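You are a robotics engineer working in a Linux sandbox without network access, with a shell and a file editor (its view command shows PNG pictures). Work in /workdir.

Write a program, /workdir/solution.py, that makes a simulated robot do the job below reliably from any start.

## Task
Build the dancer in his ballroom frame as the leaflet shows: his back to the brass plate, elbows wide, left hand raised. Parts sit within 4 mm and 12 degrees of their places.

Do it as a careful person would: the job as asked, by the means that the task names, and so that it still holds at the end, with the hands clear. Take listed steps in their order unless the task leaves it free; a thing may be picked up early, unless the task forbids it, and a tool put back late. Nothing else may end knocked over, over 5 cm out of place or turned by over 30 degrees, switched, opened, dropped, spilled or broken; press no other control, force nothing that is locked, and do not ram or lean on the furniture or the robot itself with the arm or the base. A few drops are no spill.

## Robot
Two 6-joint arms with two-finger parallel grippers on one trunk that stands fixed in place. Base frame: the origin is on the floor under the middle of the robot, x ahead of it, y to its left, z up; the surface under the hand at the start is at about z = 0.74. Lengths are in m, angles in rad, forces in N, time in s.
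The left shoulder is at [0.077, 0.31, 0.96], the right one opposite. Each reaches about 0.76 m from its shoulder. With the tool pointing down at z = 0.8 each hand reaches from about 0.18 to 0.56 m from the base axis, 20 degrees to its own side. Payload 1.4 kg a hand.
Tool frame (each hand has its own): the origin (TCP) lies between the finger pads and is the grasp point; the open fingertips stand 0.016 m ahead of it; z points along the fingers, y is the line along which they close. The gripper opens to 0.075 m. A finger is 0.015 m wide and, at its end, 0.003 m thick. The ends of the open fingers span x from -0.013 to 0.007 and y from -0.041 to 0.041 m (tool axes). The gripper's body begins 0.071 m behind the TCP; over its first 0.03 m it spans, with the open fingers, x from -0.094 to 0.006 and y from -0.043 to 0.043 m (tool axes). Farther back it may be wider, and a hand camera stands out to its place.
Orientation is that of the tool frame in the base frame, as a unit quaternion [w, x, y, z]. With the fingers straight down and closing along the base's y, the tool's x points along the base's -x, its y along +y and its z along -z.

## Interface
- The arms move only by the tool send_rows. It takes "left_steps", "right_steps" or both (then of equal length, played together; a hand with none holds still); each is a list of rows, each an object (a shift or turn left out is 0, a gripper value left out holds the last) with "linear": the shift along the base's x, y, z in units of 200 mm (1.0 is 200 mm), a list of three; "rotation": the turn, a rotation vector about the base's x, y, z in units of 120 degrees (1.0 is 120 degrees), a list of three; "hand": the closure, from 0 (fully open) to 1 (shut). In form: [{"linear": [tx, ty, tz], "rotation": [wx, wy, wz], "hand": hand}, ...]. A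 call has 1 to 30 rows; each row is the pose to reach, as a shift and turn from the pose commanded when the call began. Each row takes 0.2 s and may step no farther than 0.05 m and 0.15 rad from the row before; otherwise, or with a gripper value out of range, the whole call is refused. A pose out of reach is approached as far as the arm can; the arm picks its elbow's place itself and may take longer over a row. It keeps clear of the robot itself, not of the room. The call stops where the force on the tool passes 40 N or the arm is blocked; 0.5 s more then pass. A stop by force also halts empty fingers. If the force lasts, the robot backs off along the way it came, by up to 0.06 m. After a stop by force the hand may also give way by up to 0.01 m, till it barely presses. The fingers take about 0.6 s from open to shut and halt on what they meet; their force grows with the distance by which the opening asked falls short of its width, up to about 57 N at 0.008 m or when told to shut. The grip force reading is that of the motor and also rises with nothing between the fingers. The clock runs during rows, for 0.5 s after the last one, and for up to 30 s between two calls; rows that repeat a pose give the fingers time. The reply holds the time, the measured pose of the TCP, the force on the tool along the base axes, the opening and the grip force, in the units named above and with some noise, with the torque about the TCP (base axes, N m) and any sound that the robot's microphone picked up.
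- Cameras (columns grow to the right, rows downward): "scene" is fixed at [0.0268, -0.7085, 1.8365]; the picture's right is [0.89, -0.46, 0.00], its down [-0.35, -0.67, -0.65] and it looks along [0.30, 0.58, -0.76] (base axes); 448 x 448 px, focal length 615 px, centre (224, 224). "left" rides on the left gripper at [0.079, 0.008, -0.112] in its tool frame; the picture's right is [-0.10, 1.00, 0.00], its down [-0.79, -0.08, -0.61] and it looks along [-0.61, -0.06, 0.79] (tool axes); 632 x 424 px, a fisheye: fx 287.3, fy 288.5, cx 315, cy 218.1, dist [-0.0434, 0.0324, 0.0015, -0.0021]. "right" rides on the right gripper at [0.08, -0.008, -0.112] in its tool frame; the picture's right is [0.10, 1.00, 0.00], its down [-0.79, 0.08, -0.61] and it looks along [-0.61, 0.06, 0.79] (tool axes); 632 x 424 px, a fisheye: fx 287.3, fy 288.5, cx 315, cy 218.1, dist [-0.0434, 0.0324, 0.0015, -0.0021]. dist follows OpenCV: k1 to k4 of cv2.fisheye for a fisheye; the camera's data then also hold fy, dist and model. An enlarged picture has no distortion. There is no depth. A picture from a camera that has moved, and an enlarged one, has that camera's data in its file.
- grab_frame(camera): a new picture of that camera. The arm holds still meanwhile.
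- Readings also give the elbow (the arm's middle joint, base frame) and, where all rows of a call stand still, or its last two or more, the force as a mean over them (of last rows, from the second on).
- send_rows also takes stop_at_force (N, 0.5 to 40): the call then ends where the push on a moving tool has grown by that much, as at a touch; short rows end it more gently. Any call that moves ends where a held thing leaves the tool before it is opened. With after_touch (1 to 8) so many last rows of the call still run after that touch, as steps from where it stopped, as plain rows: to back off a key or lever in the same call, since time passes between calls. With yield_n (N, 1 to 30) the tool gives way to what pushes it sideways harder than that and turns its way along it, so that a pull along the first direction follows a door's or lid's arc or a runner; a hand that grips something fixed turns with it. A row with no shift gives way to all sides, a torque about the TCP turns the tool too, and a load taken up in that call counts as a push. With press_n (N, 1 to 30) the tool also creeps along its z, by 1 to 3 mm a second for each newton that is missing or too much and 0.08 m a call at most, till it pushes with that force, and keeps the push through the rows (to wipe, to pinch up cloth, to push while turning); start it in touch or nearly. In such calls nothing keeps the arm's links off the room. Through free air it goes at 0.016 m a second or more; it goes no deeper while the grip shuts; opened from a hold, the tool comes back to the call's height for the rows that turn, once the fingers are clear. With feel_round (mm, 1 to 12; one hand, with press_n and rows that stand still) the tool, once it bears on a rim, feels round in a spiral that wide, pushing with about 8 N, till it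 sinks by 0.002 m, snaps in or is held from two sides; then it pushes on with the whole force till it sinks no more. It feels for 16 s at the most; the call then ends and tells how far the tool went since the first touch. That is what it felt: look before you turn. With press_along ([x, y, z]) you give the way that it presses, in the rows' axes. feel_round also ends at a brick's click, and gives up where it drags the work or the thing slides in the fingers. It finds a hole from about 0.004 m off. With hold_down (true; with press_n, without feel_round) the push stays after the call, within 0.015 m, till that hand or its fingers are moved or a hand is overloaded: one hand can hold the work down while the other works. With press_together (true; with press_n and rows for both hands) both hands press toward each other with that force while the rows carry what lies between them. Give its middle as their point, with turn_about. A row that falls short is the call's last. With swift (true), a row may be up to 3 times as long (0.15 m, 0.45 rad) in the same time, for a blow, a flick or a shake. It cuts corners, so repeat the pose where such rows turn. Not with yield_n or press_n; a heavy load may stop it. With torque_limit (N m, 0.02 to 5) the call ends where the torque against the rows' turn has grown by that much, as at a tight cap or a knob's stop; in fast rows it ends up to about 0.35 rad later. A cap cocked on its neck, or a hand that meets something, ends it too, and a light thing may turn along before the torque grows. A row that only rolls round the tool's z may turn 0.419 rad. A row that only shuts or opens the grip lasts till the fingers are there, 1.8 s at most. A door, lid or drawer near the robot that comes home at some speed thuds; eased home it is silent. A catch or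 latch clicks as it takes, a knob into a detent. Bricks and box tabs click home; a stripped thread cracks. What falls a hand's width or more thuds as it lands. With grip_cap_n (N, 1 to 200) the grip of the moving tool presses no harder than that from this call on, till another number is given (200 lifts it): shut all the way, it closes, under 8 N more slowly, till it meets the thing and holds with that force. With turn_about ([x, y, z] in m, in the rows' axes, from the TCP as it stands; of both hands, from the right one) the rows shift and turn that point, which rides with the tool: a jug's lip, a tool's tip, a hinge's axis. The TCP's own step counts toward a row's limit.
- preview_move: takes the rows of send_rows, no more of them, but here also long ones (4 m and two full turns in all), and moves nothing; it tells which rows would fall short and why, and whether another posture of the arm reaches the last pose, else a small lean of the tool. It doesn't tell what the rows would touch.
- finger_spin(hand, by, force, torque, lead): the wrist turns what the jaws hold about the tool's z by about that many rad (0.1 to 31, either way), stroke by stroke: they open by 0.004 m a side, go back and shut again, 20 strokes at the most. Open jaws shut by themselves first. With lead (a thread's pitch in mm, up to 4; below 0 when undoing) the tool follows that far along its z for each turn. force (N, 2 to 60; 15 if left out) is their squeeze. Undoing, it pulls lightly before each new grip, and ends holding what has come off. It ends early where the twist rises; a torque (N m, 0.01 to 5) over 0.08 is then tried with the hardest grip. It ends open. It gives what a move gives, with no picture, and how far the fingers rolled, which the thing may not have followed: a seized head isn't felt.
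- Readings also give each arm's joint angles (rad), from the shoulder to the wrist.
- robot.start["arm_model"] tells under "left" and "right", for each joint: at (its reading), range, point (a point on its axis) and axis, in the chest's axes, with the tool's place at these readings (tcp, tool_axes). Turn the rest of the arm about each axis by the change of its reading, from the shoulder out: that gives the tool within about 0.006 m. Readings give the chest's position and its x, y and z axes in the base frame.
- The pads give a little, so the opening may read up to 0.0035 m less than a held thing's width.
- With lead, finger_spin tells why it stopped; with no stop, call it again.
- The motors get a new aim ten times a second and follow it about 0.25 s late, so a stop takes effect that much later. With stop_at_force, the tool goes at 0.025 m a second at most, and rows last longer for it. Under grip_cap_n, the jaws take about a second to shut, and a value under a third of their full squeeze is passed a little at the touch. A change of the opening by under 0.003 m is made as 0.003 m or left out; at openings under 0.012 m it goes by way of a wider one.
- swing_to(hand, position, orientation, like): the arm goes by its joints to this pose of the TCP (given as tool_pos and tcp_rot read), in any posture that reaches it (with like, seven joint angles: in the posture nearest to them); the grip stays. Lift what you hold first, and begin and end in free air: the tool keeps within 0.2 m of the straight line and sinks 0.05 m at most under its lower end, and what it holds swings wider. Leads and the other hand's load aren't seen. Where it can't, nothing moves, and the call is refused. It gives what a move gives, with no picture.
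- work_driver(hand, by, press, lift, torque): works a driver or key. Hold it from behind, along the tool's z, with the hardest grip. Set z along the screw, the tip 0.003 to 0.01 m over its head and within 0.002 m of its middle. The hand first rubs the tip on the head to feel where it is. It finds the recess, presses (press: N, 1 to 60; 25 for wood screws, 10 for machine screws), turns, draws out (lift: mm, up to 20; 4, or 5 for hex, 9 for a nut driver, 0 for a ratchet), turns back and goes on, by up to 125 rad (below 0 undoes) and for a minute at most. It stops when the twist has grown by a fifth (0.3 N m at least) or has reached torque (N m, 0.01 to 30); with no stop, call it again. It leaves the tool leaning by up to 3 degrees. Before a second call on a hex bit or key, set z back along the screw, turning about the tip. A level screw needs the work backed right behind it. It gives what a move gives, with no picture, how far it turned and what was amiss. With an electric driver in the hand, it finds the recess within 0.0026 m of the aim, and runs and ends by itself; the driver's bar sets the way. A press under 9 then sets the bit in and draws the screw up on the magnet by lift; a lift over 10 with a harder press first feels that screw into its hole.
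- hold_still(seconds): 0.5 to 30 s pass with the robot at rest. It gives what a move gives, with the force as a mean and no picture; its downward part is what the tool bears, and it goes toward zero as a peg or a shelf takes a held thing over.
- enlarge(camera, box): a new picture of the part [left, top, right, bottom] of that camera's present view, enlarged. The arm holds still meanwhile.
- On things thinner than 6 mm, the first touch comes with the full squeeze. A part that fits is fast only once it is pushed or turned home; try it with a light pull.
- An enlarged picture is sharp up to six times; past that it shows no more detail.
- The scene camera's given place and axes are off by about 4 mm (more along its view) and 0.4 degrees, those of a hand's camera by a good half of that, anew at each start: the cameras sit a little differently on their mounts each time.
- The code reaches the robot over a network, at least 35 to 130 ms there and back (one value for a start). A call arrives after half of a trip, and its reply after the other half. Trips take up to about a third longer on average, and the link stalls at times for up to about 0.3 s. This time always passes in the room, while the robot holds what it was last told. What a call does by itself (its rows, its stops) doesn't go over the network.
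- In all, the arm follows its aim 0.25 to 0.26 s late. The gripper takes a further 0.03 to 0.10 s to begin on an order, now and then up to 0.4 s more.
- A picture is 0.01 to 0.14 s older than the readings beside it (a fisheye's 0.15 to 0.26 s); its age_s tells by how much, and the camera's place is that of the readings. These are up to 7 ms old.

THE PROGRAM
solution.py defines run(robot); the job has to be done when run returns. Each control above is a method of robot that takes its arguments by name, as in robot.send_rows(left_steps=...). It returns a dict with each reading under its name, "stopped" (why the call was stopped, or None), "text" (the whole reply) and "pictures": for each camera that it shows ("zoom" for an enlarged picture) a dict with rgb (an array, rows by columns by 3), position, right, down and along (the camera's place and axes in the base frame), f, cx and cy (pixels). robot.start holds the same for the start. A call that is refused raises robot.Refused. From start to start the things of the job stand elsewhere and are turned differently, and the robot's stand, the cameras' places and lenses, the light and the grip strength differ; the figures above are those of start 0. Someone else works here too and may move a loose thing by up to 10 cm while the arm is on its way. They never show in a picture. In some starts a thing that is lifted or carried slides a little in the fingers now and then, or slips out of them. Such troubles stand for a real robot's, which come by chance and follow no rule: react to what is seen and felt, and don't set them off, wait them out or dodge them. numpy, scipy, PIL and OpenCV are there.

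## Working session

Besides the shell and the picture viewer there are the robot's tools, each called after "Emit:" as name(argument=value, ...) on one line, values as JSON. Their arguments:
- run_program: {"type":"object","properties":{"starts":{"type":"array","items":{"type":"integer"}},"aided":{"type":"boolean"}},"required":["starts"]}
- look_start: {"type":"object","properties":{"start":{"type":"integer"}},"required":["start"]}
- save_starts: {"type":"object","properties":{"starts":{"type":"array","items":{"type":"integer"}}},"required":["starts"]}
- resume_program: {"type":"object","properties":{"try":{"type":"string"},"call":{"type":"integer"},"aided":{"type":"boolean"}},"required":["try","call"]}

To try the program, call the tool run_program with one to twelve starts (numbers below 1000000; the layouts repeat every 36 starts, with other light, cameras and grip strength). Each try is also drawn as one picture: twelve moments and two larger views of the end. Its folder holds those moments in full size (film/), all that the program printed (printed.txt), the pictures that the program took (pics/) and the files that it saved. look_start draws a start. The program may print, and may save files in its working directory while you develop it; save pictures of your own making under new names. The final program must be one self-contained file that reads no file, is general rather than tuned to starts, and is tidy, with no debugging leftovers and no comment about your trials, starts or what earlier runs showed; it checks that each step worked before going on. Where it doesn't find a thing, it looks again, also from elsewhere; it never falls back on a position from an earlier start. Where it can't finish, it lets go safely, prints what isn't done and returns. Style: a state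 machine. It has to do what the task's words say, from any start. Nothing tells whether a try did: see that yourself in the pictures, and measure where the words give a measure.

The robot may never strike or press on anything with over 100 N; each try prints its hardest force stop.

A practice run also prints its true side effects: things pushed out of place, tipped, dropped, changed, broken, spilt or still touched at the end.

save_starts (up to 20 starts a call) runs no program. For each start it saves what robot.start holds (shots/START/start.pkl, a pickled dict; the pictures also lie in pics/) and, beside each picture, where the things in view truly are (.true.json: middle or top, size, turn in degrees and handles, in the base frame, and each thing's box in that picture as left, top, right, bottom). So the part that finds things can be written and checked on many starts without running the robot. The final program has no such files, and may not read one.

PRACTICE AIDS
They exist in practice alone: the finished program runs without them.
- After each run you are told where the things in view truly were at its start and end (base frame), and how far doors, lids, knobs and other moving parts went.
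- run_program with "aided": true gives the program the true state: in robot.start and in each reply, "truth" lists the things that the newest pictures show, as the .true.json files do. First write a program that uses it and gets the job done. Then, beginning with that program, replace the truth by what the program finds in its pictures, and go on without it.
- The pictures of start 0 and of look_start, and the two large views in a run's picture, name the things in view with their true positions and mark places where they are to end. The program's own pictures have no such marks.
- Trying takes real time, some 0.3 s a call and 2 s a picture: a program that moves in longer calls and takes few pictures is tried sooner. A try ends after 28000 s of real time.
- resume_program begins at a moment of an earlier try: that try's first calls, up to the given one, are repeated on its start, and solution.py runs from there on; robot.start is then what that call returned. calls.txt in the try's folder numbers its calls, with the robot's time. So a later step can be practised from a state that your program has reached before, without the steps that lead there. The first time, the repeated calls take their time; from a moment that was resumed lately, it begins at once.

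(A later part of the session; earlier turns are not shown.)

```bash
cd /workdir/dev; cat a_geom.py b_shape.py
```

```text
import time

import cv2
import numpy as np
from scipy import ndimage
from scipy.linalg import block_diag
from scipy.sparse.csgraph import dijkstra
from scipy.spatial import ConvexHull, cKDTree
from scipy.spatial.transform import Rotation

cv2.setNumThreads(1)
MM = 0.001
DEG = np.pi / 180
EX, EY, EZ = np.eye(3)


# ---------------------------------------------------------------- poses (4 x 4 matrices)

def unit(v):
    v = np.asarray(v, float)
    return v / (np.linalg.norm(v, axis=-1, keepdims=True) + 1e-12)


def cross(a, b):
    a, b = np.asarray(a), np.asarray(b)
    return a[..., [1, 2, 0]] * b[..., [2, 0, 1]] - a[..., [2, 0, 1]] * b[..., [1, 2, 0]]


def turn(vector):
    """Rotation matrices of rotation vectors."""
    vector = np.asarray(vector, float)
    if vector.ndim == 1:
        return cv2.Rodrigues(vector)[0]
    return Rotation.from_rotvec(vector).as_matrix()


def turn_vector(matrix):
    return Rotation.from_matrix(matrix).as_rotvec()


def pose(rotation=None, position=(0, 0, 0)):
    rotation = np.eye(3) if rotation is None else np.asarray(rotation, float)
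    position = np.asarray(position, float)
    out = np.zeros(np.broadcast_shapes(rotation.shape[:-2], position.shape[:-1]) + (4, 4))
    out[..., :3, :3] = rotation
    out[..., :3, 3] = position
    out[..., 3, 3] = 1
    return out


def inverse(T):
    back = np.swapaxes(T[..., :3, :3], -1, -2)
    return pose(back, -(back @ T[..., :3, 3:])[..., 0])


def apply(T, points):
    points = np.asarray(points, float)
    if T.ndim == 2:
        return points @ T[:3, :3].T + T[:3, 3]
    return points @ np.swapaxes(T[..., :3, :3], -1, -2) + T[..., None, :3, 3]


def shifted(T, offset):
    out = T.copy()
    out[..., :3, 3] += offset
    return out


def gap(A, B):
    """Distance and angle between two poses."""
    cosine = (np.einsum('...ij,...ij->...', A[..., :3, :3], B[..., :3, :3]) - 1) / 2
    return np.linalg.norm(A[..., :3, 3] - B[..., :3, 3], axis=-1), np.arccos(np.clip(cosine, -1, 1))


def frame(z, x_hint):
    """Rotation with the given z axis and an x axis as near to the hint as can be."""
    z = unit(z)
    y = unit(cross(z, x_hint))
    return np.stack([cross(y, z), y, np.broadcast_to(z, y.shape)], -1)


def about(axis, angle):
    """Rotation matrices about a coordinate axis (0, 1 or 2) for an array of angles."""
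    angle = np.asarray(angle, float)
    out = np.zeros(angle.shape + (3, 3))
    i, j = (axis + 1) % 3, (axis + 2) % 3
    out[..., axis, axis] = 1
    out[..., i, i] = out[..., j, j] = np.cos(angle)
    out[..., j, i] = np.sin(angle)
    out[..., i, j] = -np.sin(angle)
    return out


# ---------------------------------------------------------------- arm kinematics
# Joints: base, shoulder, elbow, wrist pitch, wrist yaw, roll. At zero the upper arm stands up
# and the forearm and the tool point ahead.

BASE = {'left': np.array([0.06, 0.3, 0.96]), 'right': np.array([0.06, -0.3, 0.96])}
JOINT_AXES = (2, 1, 1, 1, 2, 0)
JOINT_OFFSETS = np.array([[0, 0, 0], [0.02, 0, 0], [0, 0, 0.264], [0.245, 0, 0.06], [0.074, 0, 0], [0, 0, 0]])
FLANGE_TO_TOOL = pose([[0, 0, 1], [0, 1, 0], [-1, 0, 0]], [0.1663, 0, -0.044])
JOINT_LOW = np.array([-2.2, -1.536, -1.536, -1.536, -1.536, -2.059])
JOINT_HIGH = np.array([2.2, 2.059, 1.483, 1.536, 1.536, 2.059])


def links(side, q):
    """Poses of the six links and of the tool for joint angles of shape (..., 6)."""
    q = np.asarray(q, float)
    T = pose(position=BASE[side])
    out = []
    for j in range(6):
        T = T @ pose(about(JOINT_AXES[j], q[..., j]), JOINT_OFFSETS[j])
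        out.append(T)
    return out + [T @ FLANGE_TO_TOOL]


def forward(side, q):
    return links(side, q)[-1]


def solve_joints(side, T):
    """Joint angles for tool poses; the elbow is stretched where a pose is out of reach."""
    flange = T @ inverse(FLANGE_TO_TOOL)
    wrist = flange[..., :3, 3] - BASE[side]
    base = np.arctan2(wrist[..., 1], wrist[..., 0])
    R = about(2, -base) @ flange[..., :3, :3]
    pitch = np.arctan2(-R[..., 2, 0], R[..., 0, 0])
    pitch = np.where(pitch < -2, pitch + 2 * np.pi, pitch)
    yaw = np.arcsin(np.clip(R[..., 1, 0], -1, 1))
    roll = np.arctan2(-R[..., 1, 2], R[..., 1, 1])
    r = np.hypot(wrist[..., 0], wrist[..., 1]) - 0.02 - 0.074 * np.cos(pitch)
    z = wrist[..., 2] + 0.074 * np.sin(pitch)
    upper, fore = 0.264, np.hypot(0.245, 0.06)
    cosine = (r * r + z * z - upper ** 2 - fore ** 2) / (2 * upper * fore)
    bend = np.arccos(np.clip(cosine, -1, 1))
    shoulder = np.arctan2(r, z) - np.arctan2(fore * np.sin(bend), upper + fore * np.cos(bend))
    elbow = bend - np.arctan2(0.245, 0.06)
    q = np.stack([base, shoulder, elbow, pitch - shoulder - elbow, yaw, roll], -1)
    return q


def slack(q):
    """How far (rad) joint angles keep from the joints' limits and from a stretched elbow."""
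    stretch = (q[..., 2] + np.arctan2(0.245, 0.06) - 0.3) / 2
    return np.minimum(np.minimum(q - JOINT_LOW, JOINT_HIGH - q).min(-1), stretch)


def jacobian(side, q, point):
    """Motion (shift, then turn) of a point that rides on the hand, for each joint."""
    frames = links(side, q)
    axes = np.array([frames[j][:3, JOINT_AXES[j]] for j in range(6)])
    origins = np.array([frames[j][:3, 3] for j in range(6)])
    return np.vstack([cross(axes, point - origins).T, axes.T])
from a_geom import *


# ---------------------------------------------------------------- solid shapes

GREY, BLACK, WHITE, WOOD, RED, GREEN, BROWN, STEEL, BRASS, PAPER, BLUE = range(11)
OUTLINE, CREASE, HOLE, PRINT = range(4)


class Piece:
    """A convex body whose skin is stretched over rings of points (mm)."""

    def __init__(self, rings, colour, seen=True, solid=True):
        rings = np.asarray(rings, float) * MM
        middles = rings.mean(1)
        if cross(rings[0, 0] - middles[0], rings[0, 1] - middles[0]) @ (middles[-1] - middles[0]) < 0:
            rings = rings[:, ::-1]
        self.rings, self.colour, self.seen, self.solid = rings, colour, seen, solid
        after = np.roll(rings, -1, 1)
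        walls = unit(cross(after[1:] - rings[:-1], rings[1:] - after[:-1]) * 1e6)
        caps = unit(cross(rings - middles[:, None], after - middles[:, None]).sum(1) * 1e6)
        faces = np.concatenate([np.broadcast_to(-caps[0], walls[:1].shape), walls,
                                np.broadcast_to(caps[-1], walls[:1].shape)])
        self.edges = np.concatenate([np.stack([rings, after, faces[:-1], faces[1:]], 2),
                                     np.stack([rings[:-1], rings[1:], np.roll(walls, 1, 1), walls], 2)]).reshape(-1, 4, 3)
        self.points = rings.reshape(-1, 3)
        planes = ConvexHull(self.points).equations
        self.planes = planes[np.unique(np.round(planes * [30, 30, 30, 3000]), axis=0, return_index=True)[1]]
        self.middle = (self.points.min(0) + self.points.max(0)) / 2
        self.radius = np.linalg.norm(self.points - self.middle, axis=1).max()

    def depth(self, points):
        """How far points lie outside the piece (negative inside)."""
        return (points @ self.planes[:, :3].T + self.planes[:, 3]).max(-1)

    def hides(self, points, eye):
        """Whether the piece lies between each point and the eye."""
        room = -(points @ self.planes[:, :3].T + self.planes[:, 3] + 0.35 * MM)
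        rate = (eye - points) @ self.planes[:, :3].T
        with np.errstate(divide='ignore', invalid='ignore'):
            t = room / rate
        return np.where(rate < 0, t, 0).max(1).clip(0) < np.where(rate >= 0, t, 1).min(1).clip(max=1)

    def skin(self, spacing):
        """Points spread over the surface, with their normals."""
        rings = np.concatenate([self.rings[:1] * 0 + self.rings[0].mean(0), self.rings,
                                self.rings[:1] * 0 + self.rings[-1].mean(0)])
        after = np.roll(rings, -1, 1)
        corners = np.stack([rings[:-1], after[:-1], after[1:], rings[1:]], 2).reshape(-1, 4, 3)
        triangles = np.concatenate([corners[:, :3], corners[:, [0, 2, 3]]])
        normals = cross(triangles[:, 1] - triangles[:, 0], triangles[:, 2] - triangles[:, 0])
        area = np.cumsum(np.linalg.norm(normals, axis=1) / 2)
        count = int(area[-1] / spacing ** 2) + 4
        k = np.arange(count) + 0.5
        pick = np.searchsorted(area, k / count * area[-1])
        u, v = np.sqrt(k * 0.7548777 % 1), k * 0.5698403 % 1
        weights = np.stack([1 - u, u * (1 - v), u * v], 1)
        return np.einsum('ni,nij->nj', weights, triangles[pick]), unit(normals[pick] * 1e9)


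class Mark:
    """A closed line (mm) on a flat face: the rim of a hole, or the border of a print."""

    def __init__(self, corners, normal, kind=HOLE, colour=BLACK):
        corners = np.asarray(corners, float) * MM
        after = np.roll(corners, -1, 0)
        outward = cross(after - corners, normal)
        outward = unit(outward * np.sign(np.sum(outward * (corners - corners.mean(0)), 1))[:, None])
        self.edges = np.stack([corners, after, outward, np.broadcast_to(normal, corners.shape)], 1)
        self.kind, self.colour = kind, colour


class Shape:
    """A rigid thing made of pieces and marks."""

    def __init__(self, *items):
        self.pieces = [item for item in items if isinstance(item, Piece) and item.solid]
        drawn = [item for item in items if isinstance(item, Mark) or item.seen]
        self.edges = np.concatenate([item.edges for item in drawn])
        self.colours = np.concatenate([np.full(len(item.edges), item.colour) for item in drawn])
        self.kinds = np.concatenate([np.full(len(item.edges), getattr(item, 'kind', OUTLINE)) for item in drawn])
        self.sharp = np.sum(self.edges[:, 2] * self.edges[:, 3], 1) < np.cos(50 * DEG)
        self.points = np.concatenate([piece.points for piece in self.pieces])
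        self.hull = self.points[ConvexHull(self.points).vertices]
        self.middle = (self.points.min(0) + self.points.max(0)) / 2
        self.radius = np.linalg.norm(self.points - self.middle, axis=1).max()
        self.balls = np.array([[*piece.middle, piece.radius] for piece in self.pieces])
        self.skins, self.field = {}, None

    def depth(self, points):
        return np.min([piece.depth(points) for piece in self.pieces], 0)

    def distance(self, points):
        """Like depth, but read from a grid that ends 30 mm around the shape."""
        if self.field is None:
            cell = max(self.radius / 50, 1.3 * MM)
            low, high = self.points.min(0) - 30 * MM, self.points.max(0) + 30 * MM
            axes = [np.arange(a, b + cell, cell, np.float32) for a, b in zip(low, high)]
            grid = np.stack(np.meshgrid(*axes, indexing='ij'), -1)
            self.field = cell, low, np.array([self.depth(layer) for layer in grid], np.float32)
        cell, low, values = self.field
        index = ((points - low) / cell + 0.5).astype(np.int32)
        flat = np.ravel_multi_index(np.moveaxis(index, -1, 0), values.shape, 'clip')
        return values.ravel()[flat]

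    def hides(self, points, eye):
        rays = unit(points - eye)
        to_balls = self.balls[:, :3] - eye
        along = rays @ to_balls.T
        near = (np.sum(to_balls ** 2, 1) - along ** 2 < self.balls[:, 3] ** 2) \
            & (along - self.balls[:, 3] < np.linalg.norm(points - eye, axis=1)[:, None])
        hidden = np.zeros(len(points), bool)
        for k in np.flatnonzero(near.any(0)):
            test = near[:, k] & ~hidden
            if test.any():
                hidden[test] = self.pieces[k].hides(points[test], eye)
        return hidden

    def skin(self, spacing):
        """Points, normals and colours of the outer surface."""
        if spacing not in self.skins:
            found = [(*piece.skin(spacing), piece.colour) for piece in self.pieces]
            points, normals = (np.concatenate([f[i] for f in found]) for i in (0, 1))
            colours = np.concatenate([np.full(len(f[0]), f[2]) for f in found])
            outer = self.depth(points + normals * 0.6 * MM) > 0
            self.skins[spacing] = points[outer], normals[outer], colours[outer]
        return self.skins[spacing]

    def lines(self, eye, spacing):
        """The edges that show from the eye: edge numbers, shares along them, and kinds."""
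        a, b, first, second = self.edges.transpose(1, 0, 2)
        view = unit(eye - (a + b) / 2)
        f, s = np.sum(first * view, 1), np.sum(second * view, 1)
        body = self.kinds == OUTLINE
        outline = body & (f * s < 0)
        chosen = np.flatnonzero(outline | (body & self.sharp & (f > 0.1) & (s > 0.1)) | (~body & (s > 0.25)))
        lengths = np.linalg.norm(cross(b[chosen] - a[chosen], view[chosen]), axis=1) \
            * np.where(self.kinds[chosen] == HOLE, 2, 1)
        ends = np.cumsum(lengths)
        at = np.arange(spacing / 2, ends[-1] if len(ends) else 0, spacing)
        k = np.searchsorted(ends, at)
        index = chosen[k]
        kinds = np.where(body[index] & ~outline[index], CREASE, self.kinds[index])
        return index, 1 - (ends[k] - at) / lengths[k], kinds

    def contour(self, eye, spacing):
        """Visible edge points with their tangents, outward directions across the view, kinds and colours."""
        index, share, kinds = self.lines(eye, spacing)
        a, b, first, second = self.edges[index].transpose(1, 0, 2)
        points = a + (b - a) * share[:, None]
        view = unit(points - eye)
        across = unit(cross(view, b - a) * 1e3)
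        outward = np.where((kinds <= CREASE)[:, None], first + second, first)
        across *= np.where(np.sum(across * outward, 1) < 0, -1, 1)[:, None]
        keep = ~self.hides(points + across * (kinds == OUTLINE)[:, None] * 0.4 * MM, eye)
        found = dict(points=points, along=cross(across, view), across=across, kinds=kinds,
                     colours=self.colours[index], index=index, share=share)
        return {name: values[keep] for name, values in found.items()}


def oval(a, b, power=2.0, count=24):
    t = np.arange(count) * 2 * np.pi / count
    c, s = np.cos(t), np.sin(t)
    return np.stack([a * np.sign(c) * np.abs(c) ** (2 / power), b * np.sign(s) * np.abs(s) ** (2 / power)], 1)


def square(a, b=None, angle=0):
    corners = np.array([[1, 1], [-1, 1], [-1, -1], [1, -1]]) * [a, a if b is None else b]
    return corners @ about(2, angle * DEG)[:2, :2].T


def ring(outline, level, at=(0, 0), axis=2):
    """An outline set across a coordinate axis."""
    return np.insert(np.asarray(outline, float) + at, axis, level, axis=1)


def loft(colour, sections, power=2.0, at=(0, 0), axis=2, count=24):
    """A body with oval sections (level, half width, half depth[, shift, shift])."""
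    return Piece([ring(oval(s[1], s[2], power, count) + (s[3:5] if len(s) > 3 else 0), s[0], at, axis)
                  for s in sections], colour)


def lathe(colour, sections, at=(0, 0), axis=2, count=24):
    return loft(colour, [(level, radius, radius) for level, radius in sections], 2.0, at, axis, count)


def block(colour, x, y, z, seen=True):
    outline = square((x[1] - x[0]) / 2, (y[1] - y[0]) / 2) + [np.mean(x), np.mean(y)]
    return Piece([ring(outline, level) for level in z], colour, seen)


def peg(at, low, high, angle=0, half=3.0, colour=STEEL, tip=(1.4, 2.2)):
    return Piece([ring(square(h, angle=angle), level, at)
                  for level, h in ((low, half), (high - tip[1], half), (high, half - tip[0]))], colour)


def hole(at, level, facing, angle=0, half=3.05):
    return Mark(ring(square(half, angle=angle), level, at), facing * EZ)


def stick(colour, start, end, radii, count=12):
    axes = frame(np.subtract(end, start), [0.3, 0.5, 0.1])
    return Piece([ring(oval(r, r, 2, count), 0) @ axes.T + p for p, r in zip((start, end), radii)], colour)


def hollowed(rings, colour):
    """The pieces of a body that isn't convex along its length."""
    return [Piece(rings, colour, solid=False)] + [Piece(rings[k:k + 2], colour, seen=False) for k in range(len(rings) - 1)]


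def rounded(corners, radius):
    """A convex polygon, given anticlockwise, grown by a radius."""
    corners = np.asarray(corners, float)
    sides = np.roll(corners, -1, 0) - corners
    after = np.arctan2(-sides[:, 0], sides[:, 1])
    before = np.roll(after, 1)
    angles = before[:, None] + ((after - before) % (2 * np.pi))[:, None] * np.linspace(0, 1, 4)
    return (corners[:, None] + radius * np.stack([np.cos(angles), np.sin(angles)], -1)).reshape(-1, 2)
```

```bash
cd /workdir/dev; cat c_vision.py d_parts.py
```

```text
from b_shape import *


# ---------------------------------------------------------------- pictures

class Picture:
    """One camera picture. Its chain of nodes gives the camera's pose in the room."""

    def __init__(self, data, chain=None):
        self.rgb = np.ascontiguousarray(data['rgb'])
        self.focal = np.array([data['f'], data.get('fy', data['f'])])
        self.centre = np.array([data['cx'], data['cy']]) - 0.5
        self.fisheye = np.array(data['dist']) if data.get('model') == 'fisheye' else None
        axes = np.array([data['right'], data['down'], data['along']]).T
        self.read = pose(Rotation.from_matrix(axes).as_matrix(), data['position'])
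        self.chain = chain or [Node(self.read)]
        self.half_angle = self.rgb.shape[1] / 2 / self.focal[0]
        self.blockers = []
        self.levels = {}

    @property
    def pose(self):
        return chained(self.chain)

    def pixels(self, points):
        """Pixels of points given in the camera's axes."""
        flat, depth = points[..., :2], points[..., 2:]
        if self.fisheye is None:
            return flat / np.maximum(depth, 1e-4) * self.focal + self.centre
        radius = np.linalg.norm(flat, axis=-1, keepdims=True) + 1e-9
        angle = np.minimum(np.arctan2(radius, depth), 1.5)
        k, sq = self.fisheye, angle ** 2
        return flat / radius * angle * (1 + sq * (k[0] + sq * (k[1] + sq * (k[2] + sq * k[3])))) * self.focal + self.centre

    def project(self, points):
        return self.pixels(apply(inverse(self.pose), points))

    def contains(self, pixels, border=2):
        height, width = self.rgb.shape[:2]
        inside = (pixels > border).all(-1) & (pixels[..., 0] < width - 1 - border) & (pixels[..., 1] < height - 1 - border)
        if self.fisheye is not None:
            inside &= np.linalg.norm(pixels - self.centre, axis=-1) < 300
        return inside

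    def scale(self, points):
        """Pixels per metre at points given in the camera's axes."""
        return self.focal[0] / (points[..., 2].clip(0.02) if self.fisheye is None else np.linalg.norm(points, axis=-1))

    def level(self, n):
        """Log brightness and two log colour ratios, at the n-th halving of the picture."""
        if n not in self.levels:
            if n == 0:
                logs = np.log(cv2.GaussianBlur(self.rgb.astype(np.float32), (0, 0), 0.7) + 10)
                mix = np.array([[1 / 3, 1 / 3, 1 / 3], [1, -1, 0], [0, -1, 1]], np.float32)
                self.levels[0] = cv2.transform(logs, mix)
            else:
                self.levels[n] = cv2.pyrDown(self.level(n - 1))
        return self.levels[n]

    def sample(self, pixels, n=0):
        grid = (pixels.reshape(pixels.shape[0], -1, 2) / 2 ** n).astype(np.float32)
        values = cv2.remap(self.level(n), grid, None, cv2.INTER_LINEAR, borderMode=cv2.BORDER_REPLICATE)
        return values.reshape(pixels.shape[:-1] + (3,))

    def hidden(self, points, things):
        """Which points are covered by the hands or by the things (shape and pose)."""
        eye = self.pose[:3, 3]
        rays = unit(points - eye)
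        hidden = np.zeros(len(points), bool)
        for shape, T in things + [(shape, chained(chain)) for shape, chain in self.blockers]:
            to_middle = apply(T, shape.middle) - eye
            test = ~hidden & (to_middle @ to_middle - (rays @ to_middle).clip(0) ** 2 < shape.radius ** 2)
            if test.any():
                back = inverse(T)
                hidden[test] = shape.hides(apply(back, points[test]), apply(back, eye))
        return hidden


# The two log colour ratios of each paint, and how widely light and camera scatter them.
TINTS = np.array([[0, 0.02, .16, .2], [0.02, 0, .17, .2], [0.03, -0.03, .15, .22], [0.25, -0.45, .14, .22],
                  [1.0, -0.08, .33, .25], [-0.42, -0.03, .2, .22], [0.4, -0.18, .2, .2], [0.05, 0, .5, .5],
                  [0.2, -0.8, .2, .4], [0.07, -0.08, .15, .2], [-0.25, 0.2, .2, .2]], np.float32)


def looks_like(values, colours):
    """How well sampled values match the paints, from 0 to 1."""
    tint = TINTS[colours]
    away = ((values[..., 1:] - tint[..., :2]) / tint[..., 2:]) ** 2
    return 1 / (1 + (away.sum(-1) / 2) ** 2)


# ---------------------------------------------------------------- fitting shapes to pictures

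class Node:
    """A pose. With a spread (m and rad, own axes, or a covariance) a fit may move it from where it is expected."""

    def __init__(self, T, spread=None):
        self.T = T.copy()
        self.expect(spread)

    def expect(self, spread, T=None):
        self.prior = (self.T if T is None else T).copy()
        self.weight = None
        if spread is not None:
            spread = np.asarray(spread, float)
            self.weight = np.linalg.inv(spread) if spread.ndim == 2 else np.diag(np.repeat(spread, 6 // len(spread)) ** -2.)
        return self

    def offset(self):
        return twist(inverse(self.prior) @ self.T)


def twist(T):
    return np.concatenate([T[:3, 3], cv2.Rodrigues(T[:3, :3])[0][:, 0]])


def untwist(vector):
    return pose(turn(vector[3:]), vector[:3])


def chained(chain):
    T = chain[0].T
    for node in chain[1:]:
        T = T @ node.T
    return T


class Trace:
    """The edges that a picture shows near the contour of one shape."""
    STEPS = 14

    def __init__(self, picture, shape, chain, others, reach, count):
        self.picture, self.shape, self.chain = picture, shape, chain
        T = chained(chain)
        seen = inverse(picture.pose) @ T
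        extent = min(shape.radius, np.linalg.norm(apply(seen, shape.middle)) * picture.half_angle)
        found = shape.contour(inverse(seen)[:3, 3], max(0.6 * MM, 8 * extent / count))
        points = apply(seen, found['points'])
        keep = picture.contains(picture.pixels(points), 4) & (points[:, 2] > 0.02)
        if keep.any():
            clear = found['points'][keep] + found['across'][keep] * 0.5 * MM
            keep[keep] = ~picture.hidden(apply(T, clear), others)
        self.found = found = {name: values[keep] for name, values in found.items()}
        self.count = int(keep.sum())
        if self.count:
            self.search(points[keep], found['along'] @ seen[:3, :3].T, found['across'] @ seen[:3, :3].T, reach)

    def search(self, points, along, across, reach):
        """Keeps the three best edges across each contour point, as planes through the camera."""
        picture, kinds = self.picture, self.found['kinds']
        scale = picture.scale(points)
        self.pixel = 1 / np.median(scale)
        self.step = step = max(reach / (self.STEPS - 3), 0.7 * self.pixel)
        level = int(np.clip(np.log2(step / self.pixel) + 0.3, 0, 4))
        base = picture.pixels(points)
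        per_across = picture.pixels(points + across * step) - base
        per_along = picture.pixels(points + along * max(step, 1.5 * self.pixel)) - base
        grid = base[:, None, None] + np.arange(-self.STEPS, self.STEPS + 1)[:, None, None] * per_across[:, None, None] \
            + np.arange(-2, 3)[:, None] * per_along[:, None, None] * 0.8
        samples = picture.sample(grid, level)
        values = samples.mean(2)
        slope = (values[:, 2:] - values[:, :-2]) * [1, 1.3, 1.3]
        strength = np.linalg.norm(slope, axis=-1)
        left, middle, right = strength[:, :-2], strength[:, 1:-1], strength[:, 2:]
        sharp = (middle - 0.6 * ndimage.minimum_filter1d(middle, 7, axis=1)).clip(0)
        floor = 0.02 + 1.5 * np.percentile(strength, 35)
        worth = sharp ** 2 / (sharp ** 2 + floor ** 2) * (1 + sharp.clip(max=1)) * (middle >= left) * (middle > right)
        inner = looks_like(values[:, :-4], self.found['colours'][:, None])
        brighter = slope[:, 1:-1, 0] > 0
        worth *= np.where((kinds == HOLE)[:, None], 0.15 + 0.85 * brighter, 0.15 + 0.85 * inner)
        worth *= picture.contains(grid[:, 2:-2, 2])
        best = np.argsort(-worth, 1)[:, :3]
        left, middle, right, self.worth = (np.take_along_axis(v, best, 1) for v in (left, middle, right, worth))
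        fine = ((left - right) / np.minimum(2 * (left - 2 * middle + right), -1e-9)).clip(-0.5, 0.5)
        offsets = (best - self.STEPS + 2 + fine) * step
        self.planes = unit(cross(points[:, None] + across[:, None] * offsets[..., None], along[:, None]))
        self.planes *= np.sign(np.sum(self.planes * across[:, None], -1))[..., None]

    def match(self, width):
        """Contour points in the room, the normals of their edges' planes, their misses, and their weights."""
        camera = self.picture.pose
        points = apply(chained(self.chain), self.found['points'])
        planes = self.planes @ camera[:3, :3].T
        misses = np.einsum('nkj,nj->nk', planes, points - camera[:3, 3])
        chance = self.worth * np.exp(-0.5 * (misses / width) ** 2)
        weights = chance / (chance.sum(1, keepdims=True) + 0.12)
        total = weights.sum(1) + 1e-9
        return points, np.einsum('nk,nkj->nj', weights, planes) / total[:, None], (weights * misses).sum(1) / total, total

    def support(self):
        """For each contour point, how surely an edge lies right on it."""
        if not self.count:
            return np.zeros(0)
        return self.match(0.3 * MM + 0.6 * self.pixel)[3]


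class Fit:
    """Moves the free nodes until the shapes' contours lie on the pictures' edges.

    views: for each picture, the things (shape, chain) to fit and the things that only hide them.
    tied: further free nodes, and the inverse of their joint covariance.
    """

    def __init__(self, views, reaches, count=160, tied=((), np.zeros((0, 0)))):
        chains = [chain for picture, things, _ in views for chain in [picture.chain] + [c for _, c in things]]
        own = {id(node): node for chain in chains for node in chain if node.weight is not None}
        self.nodes = list(tied[0]) + list(own.values())
        self.slot = {id(node): slice(6 * k, 6 * k + 6) for k, node in enumerate(self.nodes)}
        self.H = self.weight = block_diag(tied[1], *[node.weight for node in own.values()])
        for reach in reaches:
            self.traces = []
            for picture, things, blockers in views:
                placed = [(shape, chained(chain)) for shape, chain in list(things) + list(blockers)]
                self.traces += [Trace(picture, shape, chain, placed[:k] + placed[k + 1:], reach, count)
                                for k, (shape, chain) in enumerate(things)]
            for share in (0.6, 0.45, 0.33, 0.25) if self.nodes else ():
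                self.step(reach * share)

    def offsets(self):
        return np.concatenate([node.offset() for node in self.nodes])

    def levers(self, trace, points, normals):
        """How each free node moves a trace's points along the normals, as seen from its camera."""
        rows = np.zeros((len(points), len(self.weight)))
        for sign, chain in ((1, trace.chain), (-1, trace.picture.chain)):
            T = np.eye(4)
            for node in chain:
                T = T @ node.T
                if id(node) in self.slot:
                    shift, arm = normals @ T[:3, :3], (points - T[:3, 3]) @ T[:3, :3]
                    rows[:, self.slot[id(node)]] += sign * np.hstack([shift, cross(arm, shift)])
        return rows

    def equations(self, width):
        H, g = self.weight.copy(), self.weight @ self.offsets()
        for trace in self.traces:
            if trace.count:
                spread = max(width, 0.8 * trace.step)
                points, normals, misses, weights = trace.match(spread)
                rows = self.levers(trace, points, normals)
                weights = weights / ((0.4 * MM) ** 2 + spread ** 2)
                H += rows.T @ (rows * weights[:, None])
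                g += rows.T @ (weights * misses)
        return H, g

    def step(self, width):
        self.H, g = self.equations(width)
        change = -np.linalg.solve(self.H, g)
        for node in self.nodes:
            node.T = node.T @ untwist(change[self.slot[id(node)]])

    def covariance(self, node):
        s = self.slot[id(node)]
        return np.linalg.inv(self.H)[s, s]

    def support(self, node=None):
        """The share of the contour (of the thing that ends in this node) that lies on edges, and its point count."""
        found = [t.support() for t in self.traces if node is None or t.chain[-1] is node]
        found = np.concatenate(found) if found else []
        return (float(np.mean(found)) if len(found) else 0.0), len(found)
from c_vision import *


# ---------------------------------------------------------------- the kit (mm)
# A part's origin is the lower mouth of its hole, and z runs up the hole.

def disc(x, low):
    return lathe(WOOD, [(low, 8.55), (low + 2.2, 9.7), (low + 6.7, 9.7), (low + 8.9, 8.55)], (x, 0), count=20)


def bore(height, angle=0, half=3.05):
    return hole((0, 0), height, 1, angle, half), hole((0, 0), 0, -1, angle, half)


def scapula(side):
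    outline = rounded([(-21, 4.85), (-17.4, -27.3), (6.7, -2.3), (6.75, 4.85)], 3) * [side, 1]
    return Shape(Piece([ring(outline, y, axis=1) for y in (-26.3, -22.5)], RED),
                 block(RED, (-9.7, 9.7), (-22.5, 9.55), (0, 7.8)), *bore(7.8, 15 * side))


def bow_tie(side):
    outline = np.array([(0.5, 58.3), (7.8, 55.1), (7.8, 63.5), (0.5, 60.3)]) * [side, 1]
    return Piece([ring(outline, y, axis=1) for y in (13.3, 15.8)], BLACK)


SHAPES = {
    'shoe': Shape(
        loft(BLACK, [(0, 10.2, 25.6, 0, 12.85), (5, 10.5, 25.6, 0, 12.85), (9, 10.25, 25.1, 0, 12.7),
                     (14, 9, 14.1, 0, 2.15)], 2.6, count=28), *bore(14)),
    'shin': Shape(lathe(GREY, [(0, 7.9), (17, 9.05), (32, 10.3), (45, 10.4), (58, 9.05)], count=20), *bore(58)),
    'thigh': Shape(lathe(GREY, [(0, 9.65), (18, 11.9), (32, 12.75), (46, 13.45), (59, 12.6)], count=20), *bore(59)),
    'pelvis': Shape(
        loft(GREY, [(0, 28.3, 14.7), (6, 31, 18), (14, 31.2, 18.55), (22, 29.1, 18.1), (30, 24.55, 16.1)], 2.64, count=28),
        peg((0, 0), 30, 74, half=4), hole((-16.65, 0), 0, -1), hole((16.65, 0), 0, -1)),
    'waist ring': Shape(
        loft(WHITE, [(0, 23.9, 15.9), (1.5, 24.5, 16.55), (9.5, 24.5, 16.55), (11, 23.9, 15.9)], 2.35, count=28),
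        *bore(11, half=4.05)),
    'chest': Shape(
        loft(WHITE, [(0, 24.35, 16.3), (12, 30.65, 18.85), (26, 36.9, 20.5), (36, 40, 20), (42, 40.7, 18.05)], 2.7, count=28),
        loft(WHITE, [(42, 19.1, 17.6), (55, 19.1, 15.9), (63, 17.7, 13.35), (67.8, 11.4, 9.8)], 2.7),
        bow_tie(-1), bow_tie(1), block(BLACK, (-1, 1), (-21, -19), (17, 38)), peg((0, 0), 67.8, 93.8),
        peg((-30.7, 0), 42, 65.9, -15), peg((30.7, 0), 42, 65.9, 15), hole((0, 0), 0, -1, half=4.05)),
    'left scapula': scapula(-1),
    'right scapula': scapula(1),
    'upper arm': Shape(
        lathe(WHITE, [(0, 8.05), (4, 10.65), (9, 10.95), (14, 10.65), (18, 8.05)], count=20),
        loft(WHITE, [(6.3, 9, 8.9, 0, 9), (18, 10.75, 9, 0, 9), (27.8, 10.2, 9, 0, 9)], 2.75, axis=0, count=20),
        loft(WOOD, [(27.8, 9.5, 9, 0, 9), (44.85, 8, 8.9, 0, 9)], 2.75, axis=0, count=20),
        block(WOOD, (44.85, 48.5), (-5.9, 5.9), (1, 8.4)), disc(55.5, 0), peg((55.5, 0), 8.9, 17.3), *bore(18)),
    'raised forearm': Shape(
        loft(WOOD, [(0, 8.5, 8.5), (4, 9.6, 9.6), (16, 9.5, 9.5, 2.2, 0), (33, 8.7, 8.7, 6.4, 0),
                    (50, 7.05, 7.05, 11.4, 0)], count=20), peg((11.4, 0), 50, 58.9), hole((0, 0), 0, -1)),
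    'level forearm': Shape(
        disc(0, 0), block(WOOD, (7, 10.7), (-5.85, 5.85), (0.5, 8.4)),
        loft(WOOD, [(10.7, 7.8, 8.85), (20, 8.6, 8.85), (30, 8.15, 8.85), (36.9, 6.7, 8.85)], 2.9, axis=0, count=20),
        block(WOOD, (36.9, 40.4), (-5.85, 5.85), (-8.4, -0.5)), disc(47.45, -8.9), peg((47.45, 0), 0, 8.4), *bore(8.9)),
    'raised hand': Shape(
        loft(WOOD, [(0, 7.05, 7.05), (8, 7.1, 8.9), (17, 5.6, 10), (28, 4, 9.45), (37, 2.6, 5.35)], count=20),
        stick(WOOD, (0, -5.6, 11.3), (0, -14.4, 21), (3.2, 2.55)), hole((0, 0), 0, -1)),
    'level hand': Shape(
        disc(0, 0), block(WOOD, (7, 11.7), (-5.9, 5.9), (0.5, 8)),
        loft(WOOD, [(10.7, 5.2, 7.5, 0, 1.6), (19, 4.95, 9.9, 0, 1.6), (27, 4.4, 9.7, 0, 1.6), (34, 3.6, 8.7, 0, 1.6),
                    (39.9, 2.65, 5.2, 0, 1.6)], axis=0, count=16),
        stick(WOOD, (15.5, 0, 7), (25, 0, 13.6), (3.4, 2.7)), *bore(8.9)),
    'neck ring': Shape(lathe(WOOD, [(0, 8.5), (11.1, 7.6)], count=20), *bore(11.1)),
    'head': Shape(
        loft(WOOD, [(0, 7, 8, 0, 0.8), (6, 11.25, 13.2, 0, 0.8), (14, 14.2, 16.5), (22, 15.15, 17.5, 0, -0.6),
                    (27, 15.35, 17.65, 0, -0.6)], count=20),
        loft(BLACK, [(27, 15.4, 17.7), (32, 14.7, 16.85), (38.4, 11.05, 13.35), (41.4, 6.7, 8.25), (42.4, 2.5, 3)],
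             at=(0, -0.6), count=20),
        loft(BLACK, [(12.3, 10.6, 10.5), (20, 15, 13), (27, 15.5, 12.9)], at=(0, -5.3), count=20),
        stick(WOOD, (0, 17.4, 13), (0, 15, 21), (2.4, 1.5), 8), hole((0, 0), 0, -1)),
}

PLINTH = Shape(
    Piece([ring(square(80 - inset, 62.5 - inset), z)
           for z, inset in ((0, 1.8), (0.6, 0.5), (1.8, 0), (14.2, 0), (15.5, 0.5), (16, 1.8))], BROWN),
    *[peg((x, -7.5), 16, 164, tip=(1.25, 2.8)) for x in (-16.65, 16.65)],
    Mark(ring(square(50.5, 8.75), 16.8, (0, -49.25)), EZ, PRINT, BRASS))


def stands(side):
    """The wooden stands on a mat, on which the kit is packed."""
    pegs = [(29.6, 39.9 * side, 8), (109.8, 84.9 * side, 8), (109.8, 27.9 * side, 8), (34.9, -54.7 * side, 45.9)]
    pieces = [block(WOOD, (14.4, 43.3), sorted((-46.25 * side, -63.5 * side)), (8, 45.9))]
    if side > 0:
        pegs.append((-42.2, 54.9, 8))
    else:
        pegs.append((-125.2, -74.8, 21.3))
        pieces += [lathe(WOOD, [(8, 7.9), (21.3, 7.9)], (-125.2, -74.8), count=16),
                   block(WOOD, (-109.3, -97.3), (-80.8, -68.8), (8, 13.7))]
    return Shape(*pieces, *[peg((x, y), z, z + 7, half=2.65, colour=WOOD, tip=(1.3, 2)) for x, y, z in pegs])


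TABLE = 0.74
MAT_HALF, MAT_HEIGHT = np.array([144.5, 104.6]) * MM, 8 * MM
MAT = Shape(block(GREEN, (-144.5, 144.5), (-104.6, 104.6), (7.9, 8)))
STANDS = {'left': stands(1), 'right': stands(-1)}


# ---------------------------------------------------------------- the hand (mm, tool axes)

def finger(side, tip):
    """One finger, measured from its pad."""
    sections = [(tip, -5.4, 6.4, -0.3, 2.4), (-12.6, -28, 6.6, 0.5, 6.8), (-38, -51.4, 6.4, 2.3, 17.6),
                (-51, -66, 6.5, 3, 22.8), (-63, -92, 7, 4.2, 23.2)]
    return Shape(*hollowed([[(back, side * inner, z), (front, side * inner, z), (front, side * outer, z),
                             (back, side * outer, z)] for z, back, front, inner, outer in sections], BLACK))


FINGERS = {side: finger(side, 13.4) for side in (1, -1)}
SOLID_FINGER = finger(1, 16)
PALM = Shape(block(BLACK, (-94, 6), (-44, 44), (-90, -63)), lathe(BLACK, [(-195, 30), (-90, 30)], (-44, 0), count=12),
             block(BLACK, (-94, -66), (-17, 17), (-114, -90)),
             block(BLACK, (-20, 76), (-11, 11), (-132, -116)), block(BLACK, (72, 104), (-21, 21), (-138, -104)))
RAILS = Shape(block(BLACK, (-94, 7), (-62, 62), (-92, -62)))
WIDEST = 0.075
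```

```bash
cd /workdir/dev; cat viz.py ex.py mod.py tab.py; python3 -c "
import d_parts" ; python3 tab.py | head -60
```

```text
from c_vision import *
from sheet import sheet
import pickle,json
np.set_printoptions(precision=2,suppress=True,linewidth=170)
def draw(pic,things,blockers=(),zoom=1,count=260,crop=None,gain=None,tint=None):
    im=pic.rgb.astype(np.float32);im=(im*(gain or min(3,125/np.median(im.mean(2))))).clip(0,255).astype(np.uint8)
    off=np.zeros(2)
    if crop is not None:
        uv=pic.project(crop);c=(uv.min(0)+uv.max(0))/2;w=(uv.max(0)-uv.min(0)).max()*.62;off=c-w;zoom=640/(2*w)
        im=cv2.warpAffine(im,np.array([[zoom,0,-off[0]*zoom],[0,zoom,-off[1]*zoom]]),(640,640),flags=cv2.INTER_CUBIC)
    elif zoom!=1:
        im=cv2.warpAffine(im,np.array([[zoom,0,0],[0,zoom,0.]]),(int(im.shape[1]*zoom),int(im.shape[0]*zoom)),flags=cv2.INTER_CUBIC)
    im=np.ascontiguousarray(im)
    placed=[(s,chained(c)) for s,c in list(things)+list(blockers)]
    for k,(s,c) in enumerate(things):
        t=Trace(pic,s,c,placed[:k]+placed[k+1:],0.001,count)
        if t.count:
            for u,w in zip((pic.project(apply(chained(c),t.found['points']))-off)*zoom,t.support()):
                cv2.circle(im,(int(u[0]*16),int(u[1]*16)),20,tint or ((0,255,255) if w>0.4 else (255,0,255)),-1,cv2.LINE_AA,4)
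    return im
def truth(S):
    out={}
    for c in ('scene','left','right'):
        for t in json.load(open(f'/workdir/shots/{S}/pics/000_{c}.true.json'))['things']: out[(t['name'],tuple(t['centre']))]=t
    return list(out.values())
def plane_view(pic,T,size,px=900,grid=5):
    """the plane z=0 of pose T, resampled with a mm grid"""
    w,h=(size,size) if np.isscalar(size) else size;k=px/w
    x,y=np.meshgrid((np.arange(px)-px/2)/k,-(np.arange(int(h*k))-int(h*k)/2)/k)
    uv=pic.project(apply(T,np.stack([x,y,0*x],-1)*MM)).astype(np.float32)
    im=cv2.remap(pic.rgb,uv,None,cv2.INTER_CUBIC).astype(np.float32);im=(255*(im/np.percentile(im,99.5)).clip(0,1)**.75).astype(np.uint8)
    for gx in np.arange(-(w//2//grid)*grid,w/2,grid):
        for gy in np.arange(-(h//2//grid)*grid,h/2,grid):
            big=gx%(2*grid)==0 and gy%(2*grid)==0
            cv2.circle(im,(int(px/2+gx*k),int(h*k/2-gy*k)),3 if gx==0==gy else 2 if big else 1,(255,255,0) if big else (0,255,255),-1)
    return im
"""exploration helpers"""
import pickle,json
from a_geom import *
CAM={'left':pose(np.array([[-0.10,1,0],[-0.79,-0.08,-0.61],[-0.61,-0.06,0.79]]).T,[0.079,0.008,-0.112]),
     'right':pose(np.array([[0.10,1,0],[-0.79,0.08,-0.61],[-0.61,0.06,0.79]]).T,[0.08,-0.008,-0.112])}
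for k in CAM: CAM[k][:3,:3]=Rotation.from_matrix(CAM[k][:3,:3]).as_matrix()
def read(r,side):
    w,x,y,z=r[side+'_tcp_rot']
    return pose(Rotation.from_quat([x,y,z,w]).as_matrix(),r[side+'_tool_pos'])
def fish(v):
    th=np.arctan2(np.hypot(v[0],v[1]),v[2]);d=th*(1-0.0434*th**2+0.0324*th**4+0.0015*th**6-0.0021*th**8)
    u=unit(v[:2])*d
    return np.array([315+287.3*u[0],218.1+288.5*u[1]])
class Ex:
    def __init__(s,robot):
        s.robot=robot;s.r=robot.start;s.cmd={h:read(s.r,h) for h in CAM};s.log=[];s.pics=[]
    def q(s,h): return solve_joints(h,s.cmd[h])[0]
    def meas(s,h): return read(s.r,h)
    def rows(s,paths,hand=None,**kw):
        n=max(len(p) for p in paths.values())
        i=0
        while i<n:
            m=min(15,n-i);a={}
            for h,p in paths.items():
                rows=[]
                for k in range(i,i+m):
                    T=p[min(k,len(p)-1)]
                    row={'linear':((T[:3,3]-s.cmd[h][:3,3])/0.2).tolist(),'rotation':(turn_vector(T[:3,:3]@s.cmd[h][:3,:3].T)/(120*DEG)).tolist()}
                    if hand is not None: row['hand']=hand
                    rows.append(row)
                a[h+'_steps']=rows;s.cmd[h]=T
            s.r=s.robot.send_rows(**a,**kw);i+=m
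            s.log.append((dict(s.cmd),{k:v for k,v in s.r.items() if k!='pictures'}))
            if s.r['stopped'] or 'short' in s.r['text']:
                print('STOP',s.r['stopped'],[l for l in s.r['text'].split('\n') if 'short' in l])
                for h in paths: s.cmd[h]=s.meas(h)
                return False
        return True
    def jpath(s,h,qs):
        out=[];q0=s.q(h)
        for q1 in qs:
            n=1
            while True:
                P=forward(h,q0+np.linspace(0,1,n+1)[:,None]*(q1-q0));d,a=gap(P[1:],P[:-1])
                if d.max()<0.048 and a.max()<0.145: break
                n+=1
            out+=list(P[1:]);q0=q1
        return out
    def line(s,h,T,step=0.04):
        A=s.cmd[h];d,a=gap(A,T);n=int(max(d/step,a/0.14))+1;w=turn_vector(T[:3,:3]@A[:3,:3].T)
        return [pose(turn(w*k/n)@A[:3,:3],A[:3,3]+(T[:3,3]-A[:3,3])*k/n) for k in range(1,n+1)]
    def snap(s,h,tag,at=None,size=None):
        if at is None: p=s.robot.grab_frame(camera=h)['pictures'][h]
        else:
            if h=='scene':
                c=s.robot.start['pictures']['scene'];v=np.array([c['right'],c['down'],c['along']])@(at-c['position']);u=v[:2]/v[2]*c['f']+224;w=size/2*c['f']/v[2];W=H=448
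            else:
                v=apply(inverse(s.meas(h)@CAM[h]),at);u=fish(v);w=size/2*287/np.linalg.norm(v);W,H=632,424
            box=[int(max(0,u[0]-w)),int(max(0,u[1]-w)),int(min(W,u[0]+w)),int(min(H,u[1]+w))]
            p=s.robot.enlarge(camera=h,box=box)['pictures']['zoom']
        p=dict(p);p.update(tag=tag,cam=h,read={k:v for k,v in s.r.items() if k not in('pictures','text')});s.pics.append(p);return p
    def save(s):
        pickle.dump(dict(log=s.log,pics=s.pics),open('data.pkl','wb'))
GP=np.array([[0,y,0.016] for y in(-.045,.045)]+[[x,y,z] for x in(-.1,.01) for y in(-.06,.06) for z in(-.07,-.16)]+[[x,y,z] for x in(.06,.11) for y in(-.03,.03) for z in(-.09,-.14)])
def view(h,target,az,el,dist,free,q0):
    """best joint angles from which the camera sees target from azimuth az, elevation el"""
    d=np.array([np.cos(az)*np.cos(el),np.sin(az)*np.cos(el),np.sin(el)]);best=None
    C=[]
    for up in (8,16,24):
        for roll in np.arange(0,360,10)*DEG:
            for dd in dist:
                C.append(pose(frame(-d,[0.3,0.9,0.1])@about(2,roll)@about(0,-up*DEG),target+d*dd)@inverse(CAM[h]))
    C=np.array(C);q,m=solve_joints(h,C);P=apply(C,GP)
    ok=(m>0.1)&free(P).all(1)
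    if not ok.any(): return None
    cost=np.abs(q-q0).max(1)+20*np.linalg.norm((C@CAM[h])[:,:3,3]-target,axis=1)+100*~ok
    return q[np.argmin(cost)]
from sfit import *
D=pickle.load(open('/workdir/dev/cal.pkl','rb'))
def cols(h,Tt):
    q=solve_joints(h,Tt);R6=np.kron(np.eye(2),Tt[:3,:3])
    return R6.T@np.hstack([jacobian(h,q,Tt[:3,3])*[.02,.02,.02,.05,.05,.05],R6*[.004,.004,.004,.004,.004,.004]])
CAL={}
for key in{(d[0],d[2]) for d in D}:
    W=np.repeat([1/.001,1/.004],3);L=[d for d in D if(d[0],d[2])==key]
    A=np.vstack([cols(d[2],d[4])*W[:,None] for d in L]);y=np.concatenate([twist(inverse(d[4])@d[5])*W for d in L])
    CAL[key]=np.linalg.solve(A.T@A+np.eye(12),A.T@y)
def cpic(S,i,spread=(.002,.007)):
    d=pics(f'005_start{S}')[i];h=d['cam'];Tt=tool(d['read'],h);pic=Picture(d)
    if (S,h) not in CAL: spread=(.006,.04)
    pic.chain=[Node(Tt@untwist(cols(h,Tt)@CAL.get((S,h),np.zeros(12))),spread),Node(inverse(Tt)@pic.read)];return pic
def tpose(S,name,k=0):
    t=[t for t in truth(S) if t['name']==name][k];return pose(about(2,t['yaw']*DEG),t['centre'])
TOP=np.eye(4);FRONT=pose([[1,0,0],[0,0,-1],[0,1,0]]);SIDE=pose([[0,0,1],[1,0,0],[0,1,0]])
import json,glob,collections,sys,pickle
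T=collections.defaultdict(list)
for s in range(36):
    seen={}
    for c in ('scene','left','right'):
        try: d=json.load(open(f'shots/{s}/pics/000_{c}.true.json'))
        except Exception: continue
        for t in d['things']:
            seen[(t['name'],tuple(t['centre']))]=t
    for t in seen.values():
        T[t['name']].append((s,t))
for n,l in T.items():
    print('==',n,l[0][1]['size'])
    for s,t in l:
        print('  ',s,t['centre'],t.get('yaw'),t.get('tilt'),t.get('foot_top_z'), {k:v for k,v in t.items() if k not in('name','centre','size','yaw','tilt','foot_top_z','box')} or '')
```

View /workdir/start0/pics/000_scene.png

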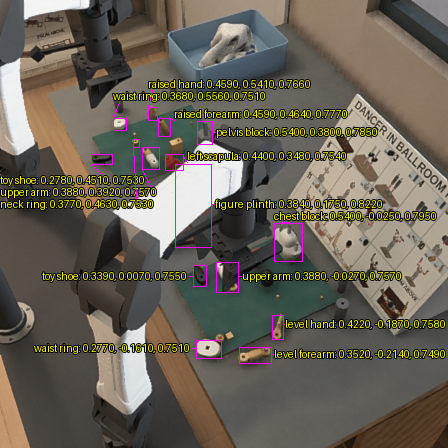

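```bash
cd /workdir; ls runs runs/009* shots/0 shots/0/pics; cat start0/pics/000_left.json; cat shots/0/pics/000_scene.true.json | head -c 3000
```

```text
runs:
002_start1
003_start0
004_start0
005_start0
005_start11
005_start12
005_start17
006_start12
007_start0
007_start3
008_start0
009_start0

runs/009_start0:
calls.txt
data.pkl
film
film.png
pics
printed.txt
solution.py

shots/0:
pics
start.pkl

shots/0/pics:
000_left.json
000_left.png
000_left.true.json
000_right.json
000_right.png
000_right.true.json
000_scene.json
000_scene.png
000_scene.true.json
{"position": [0.1944, 0.4566, 1.0738], "right": [0.0921, 0.9957, 0.0082], "down": [0.7942, -0.0784, 0.6026], "along": [0.6007, -0.0489, -0.798], "f": 287.3, "cx": 315.0, "cy": 218.1, "fy": 288.5, "dist": [-0.0434, 0.0324, 0.0015, -0.0021], "model": "fisheye", "age_s": 0.188}{"time_s": 0.0, "things": [{"name": "figure plinth", "centre": [0.384, 0.175, 0.822], "size": [0.16, 0.125, 0.164], "yaw": -106.0, "tilt": 0, "foot_top_z": [0.74, 0.904], "box": [175, 164, 211, 247]}, {"name": "toy shoe", "centre": [0.278, 0.451, 0.753], "size": [0.021, 0.051, 0.014], "yaw": -116.0, "tilt": 16, "foot_top_z": [0.739, 0.768], "box": [91, 154, 112, 164]}, {"name": "toy shoe", "centre": [0.339, 0.007, 0.755], "size": [0.021, 0.051, 0.014], "yaw": -5.0, "tilt": 0, "foot_top_z": [0.748, 0.762], "box": [193, 265, 206, 286]}, {"name": "pelvis block", "centre": [0.54, 0.38, 0.785], "size": [0.062, 0.037, 0.074], "yaw": -90.0, "tilt": 0, "foot_top_z": [0.748, 0.822], "box": [197, 121, 212, 144]}, {"name": "chest block", "centre": [0.54, -0.025, 0.795], "size": [0.081, 0.041, 0.094], "yaw": -90.0, "tilt": 0, "foot_top_z": [0.748, 0.842], "box": [274, 223, 302, 261]}, {"name": "waist ring", "centre": [0.368, 0.556, 0.751], "size": [0.049, 0.033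, 0.011], "yaw": 71.0, "tilt": 14, "foot_top_z": [0.739, 0.763], "box": [113, 118, 126, 130]}, {"name": "waist ring", "centre": [0.277, -0.161, 0.751], "size": [0.049, 0.033, 0.011], "yaw": -46.0, "tilt": 17, "foot_top_z": [0.738, 0.765], "box": [196, 340, 221, 358]}, {"name": "left scapula", "centre": [0.44, 0.348, 0.754], "size": [0.034, 0.036, 0.038], "yaw": -11.0, "tilt": 45, "foot_top_z": [0.727, 0.781], "box": [165, 154, 183, 170]}, {"name": "right scapula", "centre": [0.457, -0.018, 0.775], "size": [0.034, 0.036, 0.038], "yaw": -90.0, "tilt": 0, "foot_top_z": [0.756, 0.794]}, {"name": "upper arm", "centre": [0.388, 0.392, 0.757], "size": [0.076, 0.022, 0.018], "yaw": 90.0, "tilt": 0, "foot_top_z": [0.748, 0.766], "box": [142, 147, 159, 169]}, {"name": "upper arm", "centre": [0.388, -0.027, 0.757], "size": [0.076, 0.022, 0.018], "yaw": -90.0, "tilt": 0, "foot_top_z": [0.748, 0.766], "box": [216, 262, 238, 292]}, {"name": "raised forearm", "centre": [0.459, 0.464, 0.777], "size": [0.028, 0.019, 0.059], "yaw": -169.0, "tilt": 0, "foot_top_z": [0.748, 0.807], "box": [158, 118, 170, 136]}, {"name": "level forearm", "centre": [0.352, -0.214, 0.749], "size": [0.067, 0.019, 0.018], "yaw": -6.0, "tilt": 0, "foot_top_z": [0.74, 0.758], "box": [239, 347, 271, 363]}, {"name": "raised hand", "centre": [0.459, 0.541, 0.766], "size": [0.014, 0.026, 0.037], "yaw": 88.0, "tilt": 0, "foot_top_z": [0.748, 0.785], "box": [148, 107, 157, 120]}, {"name": "level hand", "centre": [0.422, -0.187, 0.758], "size": [0.05, 0.019, 0.024], "yaw": 45.0, "tilt": 38, "foot_top_z": [0.733, 0.784], "box": [272, 315, 283, 339]}, {"name": "neck ring", "centre": [0.377, 0.463, 0.753], "size": [0.017, 0.017, 0.011], "yaw": -58.0, "tilt": 0, "foot_top_z": [0.748, 0.759], "box": [133, 139, 139, 147]}]}
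```

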